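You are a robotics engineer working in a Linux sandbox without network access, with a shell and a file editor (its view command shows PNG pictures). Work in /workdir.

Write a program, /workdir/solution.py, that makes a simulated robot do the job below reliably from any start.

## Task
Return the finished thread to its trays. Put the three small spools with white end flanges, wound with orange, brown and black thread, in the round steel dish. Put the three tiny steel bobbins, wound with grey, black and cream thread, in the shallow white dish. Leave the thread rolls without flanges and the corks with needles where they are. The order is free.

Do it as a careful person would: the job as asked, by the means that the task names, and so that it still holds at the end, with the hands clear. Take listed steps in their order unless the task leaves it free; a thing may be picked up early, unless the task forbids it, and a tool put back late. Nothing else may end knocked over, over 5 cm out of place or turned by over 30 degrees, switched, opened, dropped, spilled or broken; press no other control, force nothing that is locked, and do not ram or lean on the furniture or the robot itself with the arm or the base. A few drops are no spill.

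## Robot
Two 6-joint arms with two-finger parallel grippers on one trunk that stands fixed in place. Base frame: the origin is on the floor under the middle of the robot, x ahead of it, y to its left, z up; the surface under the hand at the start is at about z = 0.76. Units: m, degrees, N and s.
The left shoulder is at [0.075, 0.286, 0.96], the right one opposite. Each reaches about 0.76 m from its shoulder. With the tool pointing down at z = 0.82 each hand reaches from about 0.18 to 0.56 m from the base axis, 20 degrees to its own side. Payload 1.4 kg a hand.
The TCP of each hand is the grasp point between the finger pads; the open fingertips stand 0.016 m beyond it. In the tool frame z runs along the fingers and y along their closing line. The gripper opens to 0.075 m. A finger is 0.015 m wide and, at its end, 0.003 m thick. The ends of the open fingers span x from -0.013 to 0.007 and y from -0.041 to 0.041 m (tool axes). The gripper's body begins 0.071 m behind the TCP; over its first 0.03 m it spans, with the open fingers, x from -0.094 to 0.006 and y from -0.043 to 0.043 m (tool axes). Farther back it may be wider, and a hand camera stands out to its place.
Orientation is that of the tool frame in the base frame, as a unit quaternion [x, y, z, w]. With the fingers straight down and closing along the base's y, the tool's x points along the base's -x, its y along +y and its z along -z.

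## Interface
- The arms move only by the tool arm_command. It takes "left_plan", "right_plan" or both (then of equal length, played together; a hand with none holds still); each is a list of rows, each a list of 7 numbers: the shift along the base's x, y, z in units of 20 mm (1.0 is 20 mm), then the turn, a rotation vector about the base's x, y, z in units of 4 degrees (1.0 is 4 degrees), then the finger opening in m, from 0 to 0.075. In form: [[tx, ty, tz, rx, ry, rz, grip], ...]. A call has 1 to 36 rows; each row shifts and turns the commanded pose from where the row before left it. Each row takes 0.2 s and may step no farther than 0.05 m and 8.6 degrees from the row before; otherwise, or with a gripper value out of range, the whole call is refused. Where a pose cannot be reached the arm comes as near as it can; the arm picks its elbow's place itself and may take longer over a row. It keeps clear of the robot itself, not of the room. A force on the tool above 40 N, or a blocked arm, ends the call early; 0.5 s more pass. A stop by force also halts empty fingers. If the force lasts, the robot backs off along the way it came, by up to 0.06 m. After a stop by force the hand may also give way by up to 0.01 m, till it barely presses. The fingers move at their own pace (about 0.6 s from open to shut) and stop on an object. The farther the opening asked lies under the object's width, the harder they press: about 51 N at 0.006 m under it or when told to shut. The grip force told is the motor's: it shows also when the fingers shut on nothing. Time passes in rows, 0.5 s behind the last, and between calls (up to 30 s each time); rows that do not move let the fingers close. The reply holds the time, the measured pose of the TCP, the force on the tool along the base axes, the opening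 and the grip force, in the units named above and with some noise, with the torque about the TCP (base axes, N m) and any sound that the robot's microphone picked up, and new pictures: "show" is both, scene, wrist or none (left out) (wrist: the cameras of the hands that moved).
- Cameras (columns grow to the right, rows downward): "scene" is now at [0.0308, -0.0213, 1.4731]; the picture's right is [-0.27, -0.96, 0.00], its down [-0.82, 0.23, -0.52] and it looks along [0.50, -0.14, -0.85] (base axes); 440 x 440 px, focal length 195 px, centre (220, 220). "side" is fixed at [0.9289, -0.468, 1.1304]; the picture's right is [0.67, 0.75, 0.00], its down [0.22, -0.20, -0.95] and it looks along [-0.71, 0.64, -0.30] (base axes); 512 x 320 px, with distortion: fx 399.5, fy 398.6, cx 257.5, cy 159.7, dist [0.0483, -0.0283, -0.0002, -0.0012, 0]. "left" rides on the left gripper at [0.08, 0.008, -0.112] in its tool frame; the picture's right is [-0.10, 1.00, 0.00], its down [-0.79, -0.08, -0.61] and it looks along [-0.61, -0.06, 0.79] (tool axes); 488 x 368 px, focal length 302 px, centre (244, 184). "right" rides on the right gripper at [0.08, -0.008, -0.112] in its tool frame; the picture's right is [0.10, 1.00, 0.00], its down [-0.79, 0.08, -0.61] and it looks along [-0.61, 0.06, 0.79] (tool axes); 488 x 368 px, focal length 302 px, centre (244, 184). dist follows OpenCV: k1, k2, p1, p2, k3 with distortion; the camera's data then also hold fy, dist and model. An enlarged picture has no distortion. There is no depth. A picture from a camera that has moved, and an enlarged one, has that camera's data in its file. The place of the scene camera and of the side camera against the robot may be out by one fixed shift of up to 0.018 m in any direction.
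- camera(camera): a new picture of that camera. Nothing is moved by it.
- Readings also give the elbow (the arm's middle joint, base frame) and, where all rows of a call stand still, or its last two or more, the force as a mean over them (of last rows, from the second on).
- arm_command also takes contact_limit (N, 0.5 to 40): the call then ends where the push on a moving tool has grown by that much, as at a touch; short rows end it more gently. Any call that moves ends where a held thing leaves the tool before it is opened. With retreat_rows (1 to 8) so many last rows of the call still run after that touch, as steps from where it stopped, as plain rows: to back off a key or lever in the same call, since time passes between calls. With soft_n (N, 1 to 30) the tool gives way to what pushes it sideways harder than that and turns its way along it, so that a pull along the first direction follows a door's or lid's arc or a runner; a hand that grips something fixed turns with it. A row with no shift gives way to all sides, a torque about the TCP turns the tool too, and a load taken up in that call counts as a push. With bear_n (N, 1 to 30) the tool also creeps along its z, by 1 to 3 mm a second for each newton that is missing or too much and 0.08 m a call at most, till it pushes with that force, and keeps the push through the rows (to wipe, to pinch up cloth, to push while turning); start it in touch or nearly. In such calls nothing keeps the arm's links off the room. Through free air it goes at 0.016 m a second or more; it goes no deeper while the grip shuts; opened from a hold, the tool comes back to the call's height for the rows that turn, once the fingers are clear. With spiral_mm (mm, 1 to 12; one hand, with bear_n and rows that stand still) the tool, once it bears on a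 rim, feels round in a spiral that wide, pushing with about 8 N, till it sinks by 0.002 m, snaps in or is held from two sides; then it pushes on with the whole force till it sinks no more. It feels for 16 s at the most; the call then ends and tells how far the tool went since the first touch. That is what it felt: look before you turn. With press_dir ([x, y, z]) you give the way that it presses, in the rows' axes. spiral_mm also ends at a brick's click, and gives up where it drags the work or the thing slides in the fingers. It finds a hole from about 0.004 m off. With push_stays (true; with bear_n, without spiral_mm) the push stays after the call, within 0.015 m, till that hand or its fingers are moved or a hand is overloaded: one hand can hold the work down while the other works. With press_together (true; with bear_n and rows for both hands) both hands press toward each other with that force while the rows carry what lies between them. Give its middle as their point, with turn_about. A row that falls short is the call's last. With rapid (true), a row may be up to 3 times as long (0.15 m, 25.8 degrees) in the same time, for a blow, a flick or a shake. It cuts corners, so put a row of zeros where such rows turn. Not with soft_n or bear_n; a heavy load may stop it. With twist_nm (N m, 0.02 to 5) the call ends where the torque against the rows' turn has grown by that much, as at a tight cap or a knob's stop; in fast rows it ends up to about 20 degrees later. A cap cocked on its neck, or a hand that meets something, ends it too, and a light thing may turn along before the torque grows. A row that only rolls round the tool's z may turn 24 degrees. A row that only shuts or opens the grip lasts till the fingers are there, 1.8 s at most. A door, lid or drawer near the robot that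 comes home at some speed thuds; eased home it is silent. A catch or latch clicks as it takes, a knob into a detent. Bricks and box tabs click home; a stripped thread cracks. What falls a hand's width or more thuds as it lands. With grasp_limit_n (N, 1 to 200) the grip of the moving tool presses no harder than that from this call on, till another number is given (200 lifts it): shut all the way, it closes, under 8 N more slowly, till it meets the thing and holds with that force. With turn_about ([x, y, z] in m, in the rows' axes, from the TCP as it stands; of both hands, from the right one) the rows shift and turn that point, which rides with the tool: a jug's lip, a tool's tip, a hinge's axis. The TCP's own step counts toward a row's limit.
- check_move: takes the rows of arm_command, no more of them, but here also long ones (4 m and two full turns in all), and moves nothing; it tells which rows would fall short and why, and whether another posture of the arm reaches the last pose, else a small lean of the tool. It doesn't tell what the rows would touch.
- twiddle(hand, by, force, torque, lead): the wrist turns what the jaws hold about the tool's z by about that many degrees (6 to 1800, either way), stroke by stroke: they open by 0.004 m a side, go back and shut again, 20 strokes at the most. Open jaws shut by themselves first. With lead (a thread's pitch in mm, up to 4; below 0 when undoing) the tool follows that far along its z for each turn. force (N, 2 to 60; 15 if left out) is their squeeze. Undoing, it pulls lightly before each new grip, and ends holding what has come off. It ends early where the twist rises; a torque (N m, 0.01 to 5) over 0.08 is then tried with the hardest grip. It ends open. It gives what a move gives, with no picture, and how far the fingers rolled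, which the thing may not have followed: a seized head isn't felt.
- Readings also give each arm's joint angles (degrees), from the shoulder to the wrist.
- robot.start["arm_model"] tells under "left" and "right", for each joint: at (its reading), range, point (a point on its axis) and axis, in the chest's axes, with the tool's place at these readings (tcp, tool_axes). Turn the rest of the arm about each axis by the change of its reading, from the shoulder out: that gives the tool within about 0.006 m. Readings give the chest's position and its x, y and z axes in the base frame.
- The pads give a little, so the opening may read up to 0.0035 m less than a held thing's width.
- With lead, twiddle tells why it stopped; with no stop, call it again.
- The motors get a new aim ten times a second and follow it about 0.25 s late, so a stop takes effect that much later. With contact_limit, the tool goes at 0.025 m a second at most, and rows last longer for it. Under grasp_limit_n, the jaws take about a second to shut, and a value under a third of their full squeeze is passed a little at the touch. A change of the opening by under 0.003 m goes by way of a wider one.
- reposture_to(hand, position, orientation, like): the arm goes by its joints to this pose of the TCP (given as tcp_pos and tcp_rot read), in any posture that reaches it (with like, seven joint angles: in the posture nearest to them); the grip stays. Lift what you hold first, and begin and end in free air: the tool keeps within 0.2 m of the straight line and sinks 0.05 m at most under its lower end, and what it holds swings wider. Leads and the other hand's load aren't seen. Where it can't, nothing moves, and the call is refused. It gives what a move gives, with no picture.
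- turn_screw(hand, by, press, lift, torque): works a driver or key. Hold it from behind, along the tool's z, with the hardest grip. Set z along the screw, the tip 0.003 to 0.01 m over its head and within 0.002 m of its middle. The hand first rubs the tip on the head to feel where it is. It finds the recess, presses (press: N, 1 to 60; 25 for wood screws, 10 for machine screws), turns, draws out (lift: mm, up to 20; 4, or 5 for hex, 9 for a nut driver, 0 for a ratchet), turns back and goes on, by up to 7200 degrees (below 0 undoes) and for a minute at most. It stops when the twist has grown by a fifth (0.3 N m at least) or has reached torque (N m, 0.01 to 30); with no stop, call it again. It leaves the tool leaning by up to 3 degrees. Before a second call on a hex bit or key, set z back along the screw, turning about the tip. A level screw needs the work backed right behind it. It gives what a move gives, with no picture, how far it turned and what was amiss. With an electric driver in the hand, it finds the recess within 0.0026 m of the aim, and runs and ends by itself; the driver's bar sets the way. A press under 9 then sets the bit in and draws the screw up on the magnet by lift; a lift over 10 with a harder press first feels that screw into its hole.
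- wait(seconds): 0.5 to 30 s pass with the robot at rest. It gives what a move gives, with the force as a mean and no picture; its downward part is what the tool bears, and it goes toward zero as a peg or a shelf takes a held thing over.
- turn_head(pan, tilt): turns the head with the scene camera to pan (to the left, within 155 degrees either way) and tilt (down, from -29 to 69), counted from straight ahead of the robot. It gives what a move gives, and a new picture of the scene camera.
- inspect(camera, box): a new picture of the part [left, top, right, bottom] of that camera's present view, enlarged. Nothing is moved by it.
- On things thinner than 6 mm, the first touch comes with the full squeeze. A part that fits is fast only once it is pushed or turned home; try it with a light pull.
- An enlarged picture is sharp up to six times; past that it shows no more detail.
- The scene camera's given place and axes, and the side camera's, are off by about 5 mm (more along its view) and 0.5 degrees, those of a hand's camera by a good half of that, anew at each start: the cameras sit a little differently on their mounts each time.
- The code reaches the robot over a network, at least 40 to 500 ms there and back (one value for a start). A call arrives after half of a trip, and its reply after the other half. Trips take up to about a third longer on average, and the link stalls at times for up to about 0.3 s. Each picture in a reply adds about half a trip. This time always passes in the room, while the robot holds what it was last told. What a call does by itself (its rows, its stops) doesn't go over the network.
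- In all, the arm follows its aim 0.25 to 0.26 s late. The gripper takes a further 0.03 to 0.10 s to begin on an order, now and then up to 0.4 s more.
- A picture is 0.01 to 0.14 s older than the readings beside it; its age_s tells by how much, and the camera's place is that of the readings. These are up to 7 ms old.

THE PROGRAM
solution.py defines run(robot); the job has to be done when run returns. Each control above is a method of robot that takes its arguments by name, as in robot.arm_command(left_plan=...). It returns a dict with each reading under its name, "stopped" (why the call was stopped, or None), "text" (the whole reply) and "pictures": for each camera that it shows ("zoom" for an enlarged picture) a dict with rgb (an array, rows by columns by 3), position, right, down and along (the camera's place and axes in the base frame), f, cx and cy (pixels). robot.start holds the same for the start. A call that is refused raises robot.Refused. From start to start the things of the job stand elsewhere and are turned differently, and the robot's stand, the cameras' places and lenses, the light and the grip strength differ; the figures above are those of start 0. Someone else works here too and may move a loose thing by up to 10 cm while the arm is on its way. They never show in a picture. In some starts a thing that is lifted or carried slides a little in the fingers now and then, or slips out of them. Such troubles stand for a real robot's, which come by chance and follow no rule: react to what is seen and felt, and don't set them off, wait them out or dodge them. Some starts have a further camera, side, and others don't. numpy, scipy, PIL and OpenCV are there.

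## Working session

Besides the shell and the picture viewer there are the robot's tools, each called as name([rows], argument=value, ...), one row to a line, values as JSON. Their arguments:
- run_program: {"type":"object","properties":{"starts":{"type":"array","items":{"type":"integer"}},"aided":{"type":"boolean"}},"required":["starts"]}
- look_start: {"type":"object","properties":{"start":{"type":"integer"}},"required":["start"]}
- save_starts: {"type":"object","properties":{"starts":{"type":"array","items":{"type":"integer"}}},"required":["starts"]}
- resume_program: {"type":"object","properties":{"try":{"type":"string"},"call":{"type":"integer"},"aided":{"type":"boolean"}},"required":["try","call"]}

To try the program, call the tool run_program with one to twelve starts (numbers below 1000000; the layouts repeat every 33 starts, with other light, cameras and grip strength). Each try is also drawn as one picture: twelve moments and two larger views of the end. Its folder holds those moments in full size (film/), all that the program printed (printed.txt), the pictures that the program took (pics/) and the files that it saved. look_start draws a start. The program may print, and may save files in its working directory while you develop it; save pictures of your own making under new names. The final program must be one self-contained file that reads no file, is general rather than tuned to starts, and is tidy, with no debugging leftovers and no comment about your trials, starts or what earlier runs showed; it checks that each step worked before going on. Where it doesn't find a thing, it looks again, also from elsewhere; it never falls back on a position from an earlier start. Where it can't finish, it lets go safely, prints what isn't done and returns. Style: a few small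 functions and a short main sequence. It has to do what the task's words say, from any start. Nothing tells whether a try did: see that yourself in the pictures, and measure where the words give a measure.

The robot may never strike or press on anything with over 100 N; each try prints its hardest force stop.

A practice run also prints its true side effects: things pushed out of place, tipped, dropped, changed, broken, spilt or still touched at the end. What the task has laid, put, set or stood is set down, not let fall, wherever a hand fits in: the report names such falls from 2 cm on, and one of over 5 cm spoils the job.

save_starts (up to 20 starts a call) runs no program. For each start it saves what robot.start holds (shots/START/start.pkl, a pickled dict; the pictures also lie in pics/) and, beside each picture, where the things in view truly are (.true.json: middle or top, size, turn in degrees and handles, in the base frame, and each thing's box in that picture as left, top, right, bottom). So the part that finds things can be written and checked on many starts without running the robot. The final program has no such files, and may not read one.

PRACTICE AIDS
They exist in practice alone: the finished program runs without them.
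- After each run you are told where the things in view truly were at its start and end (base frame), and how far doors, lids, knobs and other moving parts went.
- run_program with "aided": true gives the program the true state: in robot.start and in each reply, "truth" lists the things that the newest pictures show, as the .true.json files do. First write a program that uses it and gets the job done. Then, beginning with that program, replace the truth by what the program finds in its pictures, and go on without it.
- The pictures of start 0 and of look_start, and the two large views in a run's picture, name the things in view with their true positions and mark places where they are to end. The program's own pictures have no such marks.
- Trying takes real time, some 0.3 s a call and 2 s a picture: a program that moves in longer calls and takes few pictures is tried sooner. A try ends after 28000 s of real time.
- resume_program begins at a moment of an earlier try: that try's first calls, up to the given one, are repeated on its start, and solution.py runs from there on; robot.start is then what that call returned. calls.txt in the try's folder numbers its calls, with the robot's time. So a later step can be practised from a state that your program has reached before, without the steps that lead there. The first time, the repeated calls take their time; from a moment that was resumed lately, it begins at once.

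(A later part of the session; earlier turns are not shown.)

run_program(starts=[1003,376078,216201,785485,724934,753486,733793,601875,961631,138071])

```text
start 1003: the program ran to its end; ended at 686 s after 271 calls; force stops 0; side effects: none; picture: runs/044_start1003/film.png
truly, at the start (base frame, m): thread spool middle [0.332, -0.003, 0.777], turned -96.0 degrees; bobbin dish middle [0.405, 0.13, 0.781], turned -90.0 degrees; thread spool middle [0.476, 0.002, 0.777], turned -94.0 degrees; thread spool middle [0.411, -0.003, 0.777], turned -96.0 degrees; bobbin middle [0.477, -0.106, 0.77], turned -86.0 degrees; button dish middle [0.54, 0.11, 0.772], turned -90.0 degrees; bobbin middle [0.441, -0.104, 0.77], turned -75.0 degrees; bobbin middle [0.393, -0.1, 0.766], turned -79.0 degrees; sewing needle middle [0.296, -0.111, 0.787], turned 56.0 degrees; sewing needle middle [0.291, -0.102, 0.785], turned 57.0 degrees; sewing needle middle [0.294, -0.116, 0.781], turned 56.0 degrees; sewing needle middle [0.289, -0.121, 0.779], turned 57.0 degrees; sewing needle middle [0.295, -0.108, 0.78], turned 56.0 degrees; sewing needle middle [0.294, -0.098, 0.777], turned 57.0 degrees; sewing needle middle [0.289, -0.112, 0.774], turned 57.0 degrees; sewing needle middle [0.293, -0.103, 0.772], turned 57.0 degrees
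truly, at the end (base frame, m): thread spool middle [0.388, 0.165, 0.791], turned -63.0 degrees; bobbin dish middle [0.405, 0.13, 0.781], turned -90.0 degrees; thread spool middle [0.439, 0.136, 0.791], turned 79.0 degrees; thread spool middle [0.377, 0.114, 0.791], turned -46.0 degrees; bobbin middle [0.551, 0.09, 0.774], turned -131.0 degrees; button dish middle [0.54, 0.11, 0.772], turned -90.0 degrees; bobbin middle [0.527, 0.126, 0.779], turned 57.0 degrees; bobbin middle [0.523, 0.099, 0.774], turned -28.0 degrees; bag lining middle [0.334, 0.416, 0.775], its own corners [[0.227, 0.535, 0.774], [0.232, 0.303, 0.774], [0.425, 0.302, 0.776], [0.42, 0.535, 0.776]], 100% lying open; felt-covered pressing board middle [0.33, 0.42, 0.767], turned -90.0 degrees; zip tape middle [0.319, -0.344, 0.761], turned to 0.0 degrees (shut 0.0, open 100.0); zip pull middle [0.273, -0.341, 0.765], turned to -0.0 degrees (shut 0.0, open 165.0); zip tape middle [0.304, -0.311, 0.763], turned to -0.0 degrees (shut 0.0, open 100.0); zip slider middle [0.262, -0.341, 0.762], slid to -0.0 (shut 0.0, open 0.312); zip tape middle [0.379, -0.352, 0.762], turned to -0.0 degrees (shut 0.0, open 100.0); zip tape middle [0.259, -0.342, 0.762], turned to 0.0 degrees (shut 0.0, open 100.0)
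truly, parts that move: zip tape turns from 0 (shut) to 100 (open) degrees: 0 at the start, 0 to 0 on the way, 0 at the end; zip tape turns from 0 (shut) to 100 (open) degrees: -0 at the start, -0 to -0 on the way, -0 at the end; zip pull turns from 0 (shut) to 165 (open) degrees: -0 at the start, -0 to -0 on the way, -0 at the end; zip tape turns from 0 (shut) to 100 (open) degrees: -0 at the start, -0 to -0 on the way, -0 at the end; zip tape turns from 0 (shut) to 100 (open) degrees: 0 at the start, 0 to 0 on the way, 0 at the end; zip slider slides from 0 (shut) to 312 (open) mm: -0 at the start, -0 to -0 on the way, -0 at the end; zip tape turns from 0 (shut) to 100 (open) degrees: -0 at the start, -0 to -0 on the way, -0 at the end; zip tape turns from 0 (shut) to 100 (open) degrees: 0 at the start, 0 to 0 on the way, 0 at the end
Done: all spools and bobbins are in their dishes

start 376078: the program ran to its end; ended at 704 s after 272 calls; force stops 0; side effects: none; picture: runs/044_start376078/film.png
truly, at the start (base frame, m): thread spool middle [0.332, -0.003, 0.777], turned -96.0 degrees; bobbin dish middle [0.405, 0.13, 0.781], turned -90.0 degrees; thread spool middle [0.476, 0.002, 0.777], turned -94.0 degrees; thread spool middle [0.411, -0.003, 0.777], turned -96.0 degrees; bobbin middle [0.477, -0.106, 0.77], turned -86.0 degrees; button dish middle [0.54, 0.11, 0.772], turned -90.0 degrees; bobbin middle [0.441, -0.104, 0.77], turned -75.0 degrees; bobbin middle [0.377, -0.094, 0.766], turned 178.0 degrees; sewing needle middle [0.296, -0.111, 0.787], turned 56.0 degrees; sewing needle middle [0.291, -0.102, 0.785], turned 57.0 degrees; sewing needle middle [0.294, -0.116, 0.781], turned 56.0 degrees; sewing needle middle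 [0.295, -0.108, 0.78], turned 56.0 degrees; sewing needle middle [0.289, -0.121, 0.779], turned 57.0 degrees; sewing needle middle [0.294, -0.098, 0.777], turned 57.0 degrees; sewing needle middle [0.289, -0.112, 0.774], turned 57.0 degrees; sewing needle middle [0.293, -0.103, 0.772], turned 57.0 degrees
truly, at the end (base frame, m): thread spool middle [0.368, 0.151, 0.791], turned 151.0 degrees; bobbin dish middle [0.405, 0.13, 0.781], turned -90.0 degrees; thread spool middle [0.403, 0.096, 0.791], turned 158.0 degrees; thread spool middle [0.428, 0.156, 0.791], turned 79.0 degrees; bobbin middle [0.56, 0.1, 0.774], turned -97.0 degrees; button dish middle [0.539, 0.11, 0.772], turned -92.0 degrees; bobbin middle [0.527, 0.118, 0.779], turned 3.0 degrees; bobbin middle [0.529, 0.097, 0.774], turned -72.0 degrees; zip tape middle [0.319, -0.344, 0.761], turned to 0.0 degrees (shut 0.0, open 100.0); bag lining middle [0.334, 0.416, 0.775], its own corners [[0.227, 0.535, 0.774], [0.232, 0.303, 0.774], [0.425, 0.302, 0.776], [0.42, 0.535, 0.776]], 100% lying open; zip tape middle [0.379, -0.352, 0.762], turned to -0.0 degrees (shut 0.0, open 100.0); zip pull middle [0.273, -0.341, 0.765], turned to -0.0 degrees (shut 0.0, open 165.0); fine metal zip middle [0.367, -0.311, 0.764], turned -90.0 degrees; zip tape middle [0.304, -0.311, 0.763], turned to -0.0 degrees (shut 0.0, open 100.0); felt-covered pressing board middle [0.33, 0.42, 0.767], turned -90.0 degrees; zip tape middle [0.259, -0.342, 0.762], turned to 0.0 degrees (shut 0.0, open 100.0)
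truly, parts that move: zip tape turns from 0 (shut) to 100 (open) degrees: 0 at the start, 0 to 0 on the way, 0 at the end; zip tape turns from 0 (shut) to 100 (open) degrees: -0 at the start, -0 to -0 on the way, -0 at the end; zip tape turns from 0 (shut) to 100 (open) degrees: -0 at the start, -0 to -0 on the way, -0 at the end; zip tape turns from 0 (shut) to 100 (open) degrees: 0 at the start, 0 to 0 on the way, 0 at the end; zip tape turns from 0 (shut) to 100 (open) degrees: -0 at the start, -0 to -0 on the way, -0 at the end; zip pull turns from 0 (shut) to 165 (open) degrees: -0 at the start, -0 to -0 on the way, -0 at the end; zip slider slides from 0 (shut) to 312 (open) mm: -0 at the start, -0 to -0 on the way, -0 at the end; zip tape turns from 0 (shut) to 100 (open) degrees: 0 at the start, -0.5 to 0 on the way, -0.2 at the end
Done: all spools and bobbins are in their dishes

start 216201: the program ran to its end; ended at 622 s after 265 calls; force stops 0; side effects: none; picture: runs/044_start216201/film.png
truly, at the start (base frame, m): thread spool middle [0.282, -0.053, 0.777], turned -96.0 degrees; bobbin dish middle [0.355, 0.08, 0.781], turned -90.0 degrees; thread spool middle [0.426, -0.048, 0.777], turned -94.0 degrees; thread spool middle [0.361, -0.053, 0.777], turned -96.0 degrees; bobbin middle [0.427, -0.156, 0.77], turned -86.0 degrees; button dish middle [0.49, 0.06, 0.772], turned -90.0 degrees; bobbin middle [0.391, -0.154, 0.77], turned -75.0 degrees; bobbin middle [0.334, -0.155, 0.766], turned 136.0 degrees; linen thread roll middle [0.204, -0.055, 0.779], turned -92.0 degrees; sewing needle middle [0.246, -0.161, 0.787], turned 56.0 degrees; sewing needle middle [0.241, -0.152, 0.785], turned 57.0 degrees; sewing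 needle middle [0.244, -0.166, 0.781], turned 56.0 degrees; sewing needle middle [0.245, -0.158, 0.78], turned 56.0 degrees; sewing needle middle [0.239, -0.171, 0.779], turned 57.0 degrees; sewing needle middle [0.244, -0.148, 0.777], turned 57.0 degrees; sewing needle middle [0.307, -0.104, 0.785], turned 43.0 degrees
truly, at the end (base frame, m): thread spool middle [0.325, 0.055, 0.791], turned 46.0 degrees; bobbin dish middle [0.355, 0.08, 0.781], turned -90.0 degrees; thread spool middle [0.371, 0.121, 0.791], turned 68.0 degrees; thread spool middle [0.381, 0.062, 0.791], turned -117.0 degrees; bobbin middle [0.481, 0.075, 0.778], turned -69.0 degrees; button dish middle [0.49, 0.06, 0.772], turned -90.0 degrees; bobbin middle [0.483, 0.045, 0.779], turned -69.0 degrees; bobbin middle [0.505, 0.047, 0.774], turned -51.0 degrees; bag lining middle [0.284, 0.366, 0.775], its own corners [[0.177, 0.485, 0.774], [0.182, 0.253, 0.774], [0.375, 0.252, 0.776], [0.37, 0.485, 0.776]], 100% lying open; fine metal zip middle [0.317, -0.361, 0.764], turned -90.0 degrees; zip tape middle [0.312, -0.343, 0.762], turned to -0.0 degrees (shut 0.0, open 100.0); felt-covered pressing board middle [0.28, 0.37, 0.767], turned -90.0 degrees; zip pull middle [0.378, -0.369, 0.768], turned to -0.0 degrees (shut 0.0, open 165.0); long two-way metal zip middle [0.352, -0.332, 0.761], turned -90.0 degrees; zip tape middle [0.378, -0.371, 0.765], turned to -0.1 degrees (shut 0.0, open 100.0); zip tape middle [0.314, -0.314, 0.762], turned to 0.0 degrees (shut 0.0, open 100.0)
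truly, parts that move: zip tape turns from 0 (shut) to 100 (open) degrees: -0 at the start, -0 to -0 on the way, -0 at the end; zip pull turns from 0 (shut) to 165 (open) degrees: -0 at the start, -0 to -0 on the way, -0 at the end; zip tape turns from 0 (shut) to 100 (open) degrees: -0 at the start, -0 to -0 on the way, -0 at the end; zip tape turns from 0 (shut) to 100 (open) degrees: -0.1 at the start, -0.1 to -0.1 on the way, -0.1 at the end; zip tape turns from 0 (shut) to 100 (open) degrees: 0 at the start, 0 to 0 on the way, 0 at the end; zip tape turns from 0 (shut) to 100 (open) degrees: -0 at the start, -0 to -0 on the way, -0 at the end; zip tape turns from 0 (shut) to 100 (open) degrees: 0.8 at the start, -0 to 0.8 on the way, -0 at the end; zip tape turns from 0 (shut) to 100 (open) degrees: -0.2 at the start, -0.2 to -0.2 on the way, -0.2 at the end
Done: all spools and bobbins are in their dishes

start 785485: the program ran to its end; ended at 608 s after 264 calls; force stops 0; side effects: none; picture: runs/044_start785485/film.png
truly, at the start (base frame, m): thread spool middle [0.332, -0.003, 0.777], turned -96.0 degrees; bobbin dish middle [0.405, 0.13, 0.781], turned -90.0 degrees; thread spool middle [0.476, 0.002, 0.777], turned -94.0 degrees; thread spool middle [0.411, -0.003, 0.777], turned -96.0 degrees; bobbin middle [0.477, -0.106, 0.77], turned -86.0 degrees; button dish middle [0.54, 0.11, 0.772], turned -90.0 degrees; bobbin middle [0.441, -0.104, 0.77], turned -75.0 degrees; bobbin middle [0.387, -0.079, 0.766], turned 138.0 degrees; sewing needle middle [0.296, -0.111, 0.787], turned 56.0 degrees; sewing needle middle [0.291, -0.102, 0.785], turned 57.0 degrees; sewing needle middle [0.294, -0.116, 0.781], turned 56.0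 degrees; sewing needle middle [0.295, -0.108, 0.78], turned 56.0 degrees; sewing needle middle [0.289, -0.121, 0.779], turned 57.0 degrees; printed needle cork middle [0.245, -0.111, 0.775], turned 64.0 degrees; sewing needle middle [0.294, -0.098, 0.777], turned 57.0 degrees; linen thread roll middle [0.252, -0.062, 0.777], turned -102.0 degrees
truly, at the end (base frame, m): thread spool middle [0.385, 0.1, 0.791], turned 62.0 degrees; bobbin dish middle [0.405, 0.13, 0.781], turned -90.0 degrees; thread spool middle [0.382, 0.153, 0.791], turned 37.0 degrees; thread spool middle [0.436, 0.118, 0.791], turned -96.0 degrees; bobbin middle [0.527, 0.131, 0.774], turned -143.0 degrees; button dish middle [0.54, 0.11, 0.772], turned -90.0 degrees; bobbin middle [0.53, 0.101, 0.779], turned 114.0 degrees; bobbin middle [0.554, 0.093, 0.774], turned 128.0 degrees; bag lining middle [0.334, 0.416, 0.775], its own corners [[0.227, 0.535, 0.774], [0.232, 0.303, 0.774], [0.425, 0.302, 0.776], [0.42, 0.535, 0.776]], 100% lying open; felt-covered pressing board middle [0.33, 0.42, 0.767], turned -90.0 degrees; zip tape middle [0.319, -0.344, 0.761], turned to 0.0 degrees (shut 0.0, open 100.0); zip pull middle [0.273, -0.341, 0.765], turned to -0.0 degrees (shut 0.0, open 165.0); zip tape middle [0.304, -0.311, 0.763], turned to -0.0 degrees (shut 0.0, open 100.0); zip tape middle [0.379, -0.352, 0.762], turned to -0.0 degrees (shut 0.0, open 100.0); fine metal zip middle [0.367, -0.311, 0.764], turned -90.0 degrees; zip slider middle [0.262, -0.341, 0.762], slid to -0.0 (shut 0.0, open 0.312)
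truly, parts that move: zip tape turns from 0 (shut) to 100 (open) degrees: 0 at the start, 0 to 0 on the way, 0 at the end; zip tape turns from 0 (shut) to 100 (open) degrees: -0 at the start, -0 to -0 on the way, -0 at the end; zip pull turns from 0 (shut) to 165 (open) degrees: -0 at the start, -0 to -0 on the way, -0 at the end; zip tape turns from 0 (shut) to 100 (open) degrees: -0 at the start, -0 to -0 on the way, -0 at the end; zip slider slides from 0 (shut) to 312 (open) mm: -0 at the start, -0 to -0 on the way, -0 at the end; zip tape turns from 0 (shut) to 100 (open) degrees: 0 at the start, -0.5 to 0 on the way, -0.5 at the end; zip tape turns from 0 (shut) to 100 (open) degrees: 0 at the start, 0 to 0 on the way, 0 at the end; zip tape turns from 0 (shut) to 100 (open) degrees: -0 at the start, -0 to -0 on the way, -0 at the end
Done: all spools and bobbins are in their dishes

start 724934: the program ran to its end; ended at 618 s after 267 calls; force stops 0; side effects: none; picture: runs/044_start724934/film.png
truly, at the start (base frame, m): thread spool middle [0.332, -0.003, 0.777], turned -96.0 degrees; bobbin dish middle [0.405, 0.13, 0.781], turned -90.0 degrees; thread spool middle [0.476, 0.002, 0.777], turned -94.0 degrees; thread spool middle [0.411, -0.003, 0.777], turned -96.0 degrees; bobbin middle [0.477, -0.106, 0.77], turned -86.0 degrees; button dish middle [0.54, 0.11, 0.772], turned -90.0 degrees; bobbin middle [0.441, -0.104, 0.77], turned -75.0 degrees; bobbin middle [0.372, -0.1, 0.766], turned -96.0 degrees; sewing needle middle [0.296, -0.111, 0.787], turned 56.0 degrees; sewing needle middle [0.291, -0.102, 0.785], turned 57.0 degrees; sewing needle middle [0.294, -0.116, 0.781], turned 56.0 degrees; sewing needle middle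 [0.289, -0.121, 0.779], turned 57.0 degrees; sewing needle middle [0.295, -0.108, 0.78], turned 56.0 degrees; sewing needle middle [0.294, -0.098, 0.777], turned 57.0 degrees; sewing needle middle [0.289, -0.112, 0.774], turned 57.0 degrees; sewing needle middle [0.293, -0.103, 0.772], turned 57.0 degrees
truly, at the end (base frame, m): thread spool middle [0.373, 0.101, 0.791], turned -135.0 degrees; bobbin dish middle [0.405, 0.13, 0.781], turned -90.0 degrees; thread spool middle [0.405, 0.163, 0.791], turned 150.0 degrees; thread spool middle [0.427, 0.104, 0.791], turned 61.0 degrees; bobbin middle [0.54, 0.089, 0.779], turned 122.0 degrees; button dish middle [0.54, 0.11, 0.772], turned -90.0 degrees; bobbin middle [0.565, 0.111, 0.775], turned 52.0 degrees; bobbin middle [0.521, 0.117, 0.774], turned -41.0 degrees; bag lining middle [0.334, 0.416, 0.775], its own corners [[0.227, 0.535, 0.774], [0.232, 0.303, 0.774], [0.425, 0.302, 0.776], [0.42, 0.535, 0.776]], 100% lying open; zip tape middle [0.319, -0.344, 0.761], turned to 0.0 degrees (shut 0.0, open 100.0); felt-covered pressing board middle [0.33, 0.42, 0.767], turned -90.0 degrees; zip pull middle [0.273, -0.341, 0.765], turned to -0.0 degrees (shut 0.0, open 165.0); zip tape middle [0.379, -0.352, 0.762], turned to -0.0 degrees (shut 0.0, open 100.0); zip tape middle [0.304, -0.311, 0.763], turned to -0.0 degrees (shut 0.0, open 100.0); fine metal zip middle [0.367, -0.311, 0.764], turned -90.0 degrees; zip tape middle [0.259, -0.342, 0.762], turned to 0.0 degrees (shut 0.0, open 100.0)
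truly, parts that move: zip tape turns from 0 (shut) to 100 (open) degrees: 0 at the start, 0 to 0 on the way, 0 at the end; zip tape turns from 0 (shut) to 100 (open) degrees: -0 at the start, -0 to -0 on the way, -0 at the end; zip tape turns from 0 (shut) to 100 (open) degrees: -0 at the start, -0 to -0 on the way, -0 at the end; zip tape turns from 0 (shut) to 100 (open) degrees: 0 at the start, 0 to 0 on the way, 0 at the end; zip tape turns from 0 (shut) to 100 (open) degrees: -0 at the start, -0 to -0 on the way, -0 at the end; zip pull turns from 0 (shut) to 165 (open) degrees: -0 at the start, -0 to -0 on the way, -0 at the end; zip slider slides from 0 (shut) to 312 (open) mm: -0 at the start, -0 to -0 on the way, -0 at the end; zip tape turns from 0 (shut) to 100 (open) degrees: 0 at the start, 0 to 0 on the way, 0 at the end
Done: all spools and bobbins are in their dishes

start 753486: the program ran to its end; ended at 627 s after 269 calls; force stops 0; side effects: none; picture: runs/044_start753486/film.png
truly, at the start (base frame, m): thread spool middle [0.332, -0.003, 0.777], turned -96.0 degrees; bobbin dish middle [0.405, 0.13, 0.781], turned -90.0 degrees; thread spool middle [0.476, 0.002, 0.777], turned -94.0 degrees; thread spool middle [0.411, -0.003, 0.777], turned -96.0 degrees; bobbin middle [0.477, -0.106, 0.77], turned -86.0 degrees; button dish middle [0.54, 0.11, 0.772], turned -90.0 degrees; bobbin middle [0.441, -0.104, 0.77], turned -75.0 degrees; bobbin middle [0.378, -0.087, 0.766], turned 177.0 degrees; sewing needle middle [0.296, -0.111, 0.787], turned 56.0 degrees; sewing needle middle [0.292, -0.102, 0.785], turned 57.0 degrees; sewing needle middle [0.294, -0.116, 0.781], turned 56.0 degrees; sewing needle middle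 [0.295, -0.108, 0.78], turned 56.0 degrees; sewing needle middle [0.289, -0.121, 0.779], turned 57.0 degrees; sewing needle middle [0.294, -0.098, 0.777], turned 57.0 degrees; linen thread roll middle [0.253, -0.062, 0.777], turned -102.0 degrees; printed needle cork middle [0.245, -0.111, 0.775], turned 64.0 degrees
truly, at the end (base frame, m): thread spool middle [0.378, 0.11, 0.791], turned -134.0 degrees; bobbin dish middle [0.405, 0.13, 0.781], turned -90.0 degrees; thread spool middle [0.436, 0.131, 0.791], turned -91.0 degrees; thread spool middle [0.392, 0.164, 0.791], turned -29.0 degrees; bobbin middle [0.549, 0.116, 0.774], turned -153.0 degrees; button dish middle [0.54, 0.109, 0.772], turned -91.0 degrees; bobbin middle [0.529, 0.105, 0.778], turned 62.0 degrees; bobbin middle [0.559, 0.094, 0.774], turned 167.0 degrees; bag lining middle [0.334, 0.416, 0.775], its own corners [[0.227, 0.535, 0.774], [0.232, 0.303, 0.774], [0.425, 0.302, 0.776], [0.42, 0.535, 0.776]], 100% lying open; felt-covered pressing board middle [0.33, 0.42, 0.767], turned -90.0 degrees; zip tape middle [0.319, -0.344, 0.761], turned to 0.0 degrees (shut 0.0, open 100.0); zip tape middle [0.379, -0.351, 0.762], turned to -0.0 degrees (shut 0.0, open 100.0); zip pull middle [0.273, -0.341, 0.765], turned to -0.0 degrees (shut 0.0, open 165.0); fine metal zip middle [0.367, -0.311, 0.764], turned -90.0 degrees; zip tape middle [0.304, -0.311, 0.763], turned to -0.0 degrees (shut 0.0, open 100.0); zip slider middle [0.262, -0.341, 0.762], slid to -0.0 (shut 0.0, open 0.312)
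truly, parts that move: zip tape turns from 0 (shut) to 100 (open) degrees: 0 at the start, 0 to 0 on the way, 0 at the end; zip tape turns from 0 (shut) to 100 (open) degrees: -0 at the start, -0 to -0 on the way, -0 at the end; zip pull turns from 0 (shut) to 165 (open) degrees: -0 at the start, -0 to -0 on the way, -0 at the end; zip tape turns from 0 (shut) to 100 (open) degrees: -0 at the start, -0 to -0 on the way, -0 at the end; zip slider slides from 0 (shut) to 312 (open) mm: -0 at the start, -0 to -0 on the way, -0 at the end; zip tape turns from 0 (shut) to 100 (open) degrees: 0 at the start, 0 to 0 on the way, 0 at the end; zip tape turns from 0 (shut) to 100 (open) degrees: 0 at the start, 0 to 0 on the way, 0 at the end; zip tape turns from 0 (shut) to 100 (open) degrees: -0.2 at the start, -0.2 to -0.2 on the way, -0.2 at the end
Done: all spools and bobbins are in their dishes

start 733793: the program ran to its end; ended at 627 s after 274 calls; force stops 0; side effects: none; picture: runs/044_start733793/film.png
truly, at the start (base frame, m): thread spool middle [0.382, -0.003, 0.777], turned -96.0 degrees; bobbin dish middle [0.455, 0.13, 0.781], turned -90.0 degrees; thread spool middle [0.526, 0.002, 0.777], turned -94.0 degrees; thread spool middle [0.461, -0.003, 0.777], turned -96.0 degrees; bobbin middle [0.527, -0.106, 0.77], turned -86.0 degrees; button dish middle [0.59, 0.11, 0.772], turned -90.0 degrees; bobbin middle [0.491, -0.104, 0.77], turned -75.0 degrees; bobbin middle [0.432, -0.082, 0.766], turned -139.0 degrees; sewing needle middle [0.346, -0.111, 0.787], turned 56.0 degrees; sewing needle middle [0.341, -0.102, 0.785], turned 57.0 degrees; sewing needle middle [0.344, -0.116, 0.781], turned 56.0 degrees; sewing needle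 middle [0.339, -0.121, 0.779], turned 57.0 degrees; printed needle cork middle [0.295, -0.111, 0.775], turned 64.0 degrees; sewing needle middle [0.345, -0.108, 0.78], turned 56.0 degrees; linen thread roll middle [0.304, -0.005, 0.779], turned -92.0 degrees; sewing needle middle [0.339, -0.112, 0.774], turned 57.0 degrees
truly, at the end (base frame, m): thread spool middle [0.423, 0.155, 0.791], turned 143.0 degrees; bobbin dish middle [0.455, 0.13, 0.781], turned -90.0 degrees; thread spool middle [0.489, 0.142, 0.791], turned 102.0 degrees; thread spool middle [0.431, 0.101, 0.791], turned -93.0 degrees; bobbin middle [0.604, 0.084, 0.777], turned -9.0 degrees; button dish middle [0.594, 0.11, 0.772], turned -79.0 degrees; bobbin middle [0.608, 0.129, 0.779], turned -152.0 degrees; bobbin middle [0.617, 0.102, 0.774], turned -148.0 degrees; zip pull middle [0.323, -0.341, 0.765], turned to -0.0 degrees (shut 0.0, open 165.0); zip slider middle [0.312, -0.341, 0.762], slid to -0.0 (shut 0.0, open 0.312); zip tape middle [0.309, -0.342, 0.762], turned to 0.0 degrees (shut 0.0, open 100.0); zip tape middle [0.369, -0.344, 0.761], turned to 0.0 degrees (shut 0.0, open 100.0); bag lining middle [0.384, 0.416, 0.775], its own corners [[0.277, 0.535, 0.774], [0.282, 0.303, 0.774], [0.475, 0.302, 0.776], [0.47, 0.535, 0.776]], 100% lying open; zip tape middle [0.354, -0.311, 0.763], turned to -0.0 degrees (shut 0.0, open 100.0); felt-covered pressing board middle [0.38, 0.42, 0.767], turned -90.0 degrees; zip tape middle [0.286, -0.309, 0.764], turned to 0.0 degrees (shut 0.0, open 100.0)
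truly, parts that move: zip pull turns from 0 (shut) to 165 (open) degrees: -0 at the start, -0 to -0 on the way, -0 at the end; zip slider slides from 0 (shut) to 312 (open) mm: -0 at the start, -0 to -0 on the way, -0 at the end; zip tape turns from 0 (shut) to 100 (open) degrees: 0 at the start, 0 to 0 on the way, 0 at the end; zip tape turns from 0 (shut) to 100 (open) degrees: 0 at the start, 0 to 0 on the way, 0 at the end; zip tape turns from 0 (shut) to 100 (open) degrees: -0 at the start, -0 to -0 on the way, -0 at the end; zip tape turns from 0 (shut) to 100 (open) degrees: 0 at the start, 0 to 0 on the way, 0 at the end; zip tape turns from 0 (shut) to 100 (open) degrees: 0 at the start, -0.5 to 0 on the way, -0.2 at the end; zip tape turns from 0 (shut) to 100 (open) degrees: 0 at the start, 0 to 0 on the way, 0 at the end
Done: all spools and bobbins are in their dishes

start 601875: the program ran to its end; ended at 705 s after 271 calls; force stops 0; side effects: none; picture: runs/044_start601875/film.png
truly, at the start (base frame, m): thread spool middle [0.382, -0.003, 0.777], turned -96.0 degrees; bobbin dish middle [0.455, 0.13, 0.781], turned -90.0 degrees; thread spool middle [0.526, 0.002, 0.777], turned -94.0 degrees; thread spool middle [0.461, -0.003, 0.777], turned -96.0 degrees; bobbin middle [0.527, -0.106, 0.77], turned -86.0 degrees; button dish middle [0.59, 0.11, 0.772], turned -90.0 degrees; bobbin middle [0.491, -0.104, 0.77], turned -75.0 degrees; bobbin middle [0.423, -0.101, 0.766], turned 13.0 degrees; sewing needle middle [0.346, -0.111, 0.787], turned 56.0 degrees; sewing needle middle [0.341, -0.102, 0.785], turned 57.0 degrees; sewing needle middle [0.344, -0.116, 0.781], turned 56.0 degrees; sewing needle middle [0.339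, -0.121, 0.779], turned 57.0 degrees; printed needle cork middle [0.295, -0.111, 0.775], turned 64.0 degrees; sewing needle middle [0.345, -0.108, 0.78], turned 56.0 degrees; sewing needle middle [0.339, -0.112, 0.774], turned 57.0 degrees; sewing needle middle [0.344, -0.098, 0.777], turned 57.0 degrees
truly, at the end (base frame, m): thread spool middle [0.432, 0.095, 0.791], turned -125.0 degrees; bobbin dish middle [0.455, 0.13, 0.781], turned -90.0 degrees; thread spool middle [0.488, 0.135, 0.791], turned -84.0 degrees; thread spool middle [0.424, 0.149, 0.791], turned -64.0 degrees; bobbin middle [0.613, 0.104, 0.779], turned -44.0 degrees; button dish middle [0.59, 0.109, 0.772], turned -90.0 degrees; bobbin middle [0.573, 0.093, 0.774], turned -158.0 degrees; bobbin middle [0.57, 0.114, 0.774], turned 60.0 degrees; zip pull middle [0.323, -0.341, 0.765], turned to -0.0 degrees (shut 0.0, open 165.0); zip slider middle [0.312, -0.341, 0.762], slid to -0.0 (shut 0.0, open 0.312); zip tape middle [0.309, -0.342, 0.762], turned to 0.0 degrees (shut 0.0, open 100.0); zip tape middle [0.369, -0.344, 0.761], turned to 0.0 degrees (shut 0.0, open 100.0); bag lining middle [0.384, 0.416, 0.775], its own corners [[0.277, 0.535, 0.774], [0.282, 0.303, 0.774], [0.475, 0.302, 0.776], [0.47, 0.535, 0.776]], 100% lying open; zip tape middle [0.354, -0.311, 0.763], turned to -0.0 degrees (shut 0.0, open 100.0); felt-covered pressing board middle [0.38, 0.42, 0.767], turned -90.0 degrees; zip tape middle [0.286, -0.309, 0.764], turned to 0.0 degrees (shut 0.0, open 100.0)
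truly, parts that move: zip pull turns from 0 (shut) to 165 (open) degrees: -0 at the start, -0 to -0 on the way, -0 at the end; zip slider slides from 0 (shut) to 312 (open) mm: -0 at the start, -0 to -0 on the way, -0 at the end; zip tape turns from 0 (shut) to 100 (open) degrees: 0 at the start, 0 to 0 on the way, 0 at the end; zip tape turns from 0 (shut) to 100 (open) degrees: 0 at the start, 0 to 0 on the way, 0 at the end; zip tape turns from 0 (shut) to 100 (open) degrees: -0 at the start, -0 to -0 on the way, -0 at the end; zip tape turns from 0 (shut) to 100 (open) degrees: 0 at the start, 0 to 0 on the way, 0 at the end; zip tape turns from 0 (shut) to 100 (open) degrees: 0 at the start, -0.5 to 0 on the way, -0.2 at the end; zip tape turns from 0 (shut) to 100 (open) degrees: 0 at the start, 0 to 0 on the way, 0 at the end
Done: all spools and bobbins are in their dishes

start 961631: the program ran to its end; ended at 667 s after 271 calls; force stops 0; side effects: none; picture: runs/044_start961631/film.png
truly, at the start (base frame, m): thread spool middle [0.382, -0.003, 0.777], turned -96.0 degrees; bobbin dish middle [0.455, 0.13, 0.781], turned -90.0 degrees; thread spool middle [0.526, 0.002, 0.777], turned -94.0 degrees; thread spool middle [0.461, -0.003, 0.777], turned -96.0 degrees; bobbin middle [0.527, -0.106, 0.77], turned -86.0 degrees; button dish middle [0.59, 0.11, 0.772], turned -90.0 degrees; bobbin middle [0.491, -0.104, 0.77], turned -75.0 degrees; bobbin middle [0.451, -0.064, 0.766], turned -164.0 degrees; sewing needle middle [0.346, -0.111, 0.787], turned 56.0 degrees; sewing needle middle [0.341, -0.102, 0.785], turned 57.0 degrees; sewing needle middle [0.344, -0.116, 0.781], turned 56.0 degrees; sewing needle middle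 [0.339, -0.121, 0.779], turned 57.0 degrees; printed needle cork middle [0.295, -0.111, 0.775], turned 64.0 degrees; sewing needle middle [0.345, -0.108, 0.78], turned 56.0 degrees; sewing needle middle [0.339, -0.112, 0.774], turned 57.0 degrees; sewing needle middle [0.344, -0.098, 0.777], turned 57.0 degrees
truly, at the end (base frame, m): thread spool middle [0.42, 0.142, 0.791], turned -14.0 degrees; bobbin dish middle [0.455, 0.13, 0.781], turned -90.0 degrees; thread spool middle [0.476, 0.157, 0.791], turned 131.0 degrees; thread spool middle [0.446, 0.096, 0.791], turned -76.0 degrees; bobbin middle [0.585, 0.13, 0.779], turned 106.0 degrees; button dish middle [0.59, 0.109, 0.772], turned -91.0 degrees; bobbin middle [0.572, 0.092, 0.774], turned -155.0 degrees; bobbin middle [0.607, 0.092, 0.774], turned 175.0 degrees; zip pull middle [0.323, -0.341, 0.765], turned to -0.0 degrees (shut 0.0, open 165.0); bag lining middle [0.384, 0.416, 0.775], its own corners [[0.277, 0.535, 0.774], [0.282, 0.303, 0.774], [0.475, 0.302, 0.776], [0.47, 0.535, 0.776]], 100% lying open; zip slider middle [0.312, -0.341, 0.762], slid to -0.0 (shut 0.0, open 0.312); zip tape middle [0.309, -0.342, 0.762], turned to 0.0 degrees (shut 0.0, open 100.0); felt-covered pressing board middle [0.38, 0.42, 0.767], turned -90.0 degrees; zip tape middle [0.369, -0.344, 0.761], turned to 0.0 degrees (shut 0.0, open 100.0); zip tape middle [0.354, -0.311, 0.763], turned to -0.0 degrees (shut 0.0, open 100.0); zip tape middle [0.286, -0.309, 0.764], turned to 0.0 degrees (shut 0.0, open 100.0)
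truly, parts that move: zip pull turns from 0 (shut) to 165 (open) degrees: -0 at the start, -0 to -0 on the way, -0 at the end; zip slider slides from 0 (shut) to 312 (open) mm: -0 at the start, -0 to -0 on the way, -0 at the end; zip tape turns from 0 (shut) to 100 (open) degrees: 0 at the start, 0 to 0 on the way, 0 at the end; zip tape turns from 0 (shut) to 100 (open) degrees: 0 at the start, 0 to 0 on the way, 0 at the end; zip tape turns from 0 (shut) to 100 (open) degrees: -0 at the start, -0 to -0 on the way, -0 at the end; zip tape turns from 0 (shut) to 100 (open) degrees: 0 at the start, 0 to 0 on the way, 0 at the end; zip tape turns from 0 (shut) to 100 (open) degrees: 0 at the start, 0 to 0 on the way, 0 at the end; zip tape turns from 0 (shut) to 100 (open) degrees: -0 at the start, -0 to -0 on the way, -0 at the end
Done: all spools and bobbins are in their dishes

start 138071: the program ran to its end; ended at 738 s after 290 calls; force stops 0; side effects: none; picture: runs/044_start138071/film.png
truly, at the start (base frame, m): thread spool middle [0.332, 0.047, 0.777], turned -96.0 degrees; bobbin dish middle [0.405, 0.18, 0.781], turned -90.0 degrees; thread spool middle [0.476, 0.052, 0.777], turned -94.0 degrees; thread spool middle [0.411, 0.047, 0.777], turned -96.0 degrees; bobbin middle [0.477, -0.056, 0.77], turned -86.0 degrees; button dish middle [0.54, 0.16, 0.772], turned -90.0 degrees; bobbin middle [0.441, -0.054, 0.77], turned -75.0 degrees; bobbin middle [0.386, -0.059, 0.766], turned -85.0 degrees; sewing needle middle [0.296, -0.061, 0.787], turned 56.0 degrees; sewing needle middle [0.292, -0.052, 0.785], turned 57.0 degrees; sewing needle middle [0.294, -0.066, 0.781], turned 56.0 degrees; sewing needle middle [0.289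, -0.071, 0.779], turned 57.0 degrees; sewing needle middle [0.295, -0.058, 0.78], turned 56.0 degrees; printed needle cork middle [0.245, -0.061, 0.775], turned 64.0 degrees; sewing needle middle [0.294, -0.048, 0.777], turned 57.0 degrees; sewing needle middle [0.29, -0.062, 0.774], turned 57.0 degrees
truly, at the end (base frame, m): thread spool middle [0.377, 0.202, 0.791], turned -44.0 degrees; bobbin dish middle [0.405, 0.18, 0.781], turned -90.0 degrees; thread spool middle [0.432, 0.193, 0.791], turned -89.0 degrees; thread spool middle [0.391, 0.148, 0.791], turned 163.0 degrees; bobbin middle [0.542, 0.143, 0.778], turned 49.0 degrees; button dish middle [0.54, 0.16, 0.772], turned -90.0 degrees; bobbin middle [0.524, 0.159, 0.779], turned 1.0 degrees; bobbin middle [0.532, 0.18, 0.774], turned 47.0 degrees; zip tape middle [0.319, -0.294, 0.761], turned to 0.0 degrees (shut 0.0, open 100.0); zip tape middle [0.379, -0.301, 0.762], turned to -0.0 degrees (shut 0.0, open 100.0); zip pull middle [0.273, -0.291, 0.765], turned to -0.0 degrees (shut 0.0, open 165.0); bag lining middle [0.334, 0.466, 0.775], its own corners [[0.227, 0.585, 0.774], [0.232, 0.353, 0.774], [0.425, 0.352, 0.776], [0.42, 0.585, 0.776]], 100% lying open; zip slider middle [0.262, -0.291, 0.762], slid to -0.0 (shut 0.0, open 0.312); zip tape middle [0.259, -0.291, 0.762], turned to 0.0 degrees (shut 0.0, open 100.0); zip tape middle [0.304, -0.261, 0.763], turned to -0.0 degrees (shut 0.0, open 100.0); fine metal zip middle [0.367, -0.261, 0.764], turned -90.0 degrees
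truly, parts that move: zip tape turns from 0 (shut) to 100 (open) degrees: 0 at the start, 0 to 0 on the way, 0 at the end; zip tape turns from 0 (shut) to 100 (open) degrees: -0 at the start, -0 to -0 on the way, -0 at the end; zip pull turns from 0 (shut) to 165 (open) degrees: -0 at the start, -0 to -0 on the way, -0 at the end; zip slider slides from 0 (shut) to 312 (open) mm: -0 at the start, -0 to -0 on the way, -0 at the end; zip tape turns from 0 (shut) to 100 (open) degrees: 0 at the start, 0 to 0 on the way, 0 at the end; zip tape turns from 0 (shut) to 100 (open) degrees: -0 at the start, -0 to -0 on the way, -0 at the end; zip tape turns from 0 (shut) to 100 (open) degrees: 0 at the start, 0 to 0 on the way, 0 at the end; zip tape turns from 0 (shut) to 100 (open) degrees: 0.8 at the start, 0.6 to 0.8 on the way, 0.6 at the end
Done: all spools and bobbins are in their dishes
```

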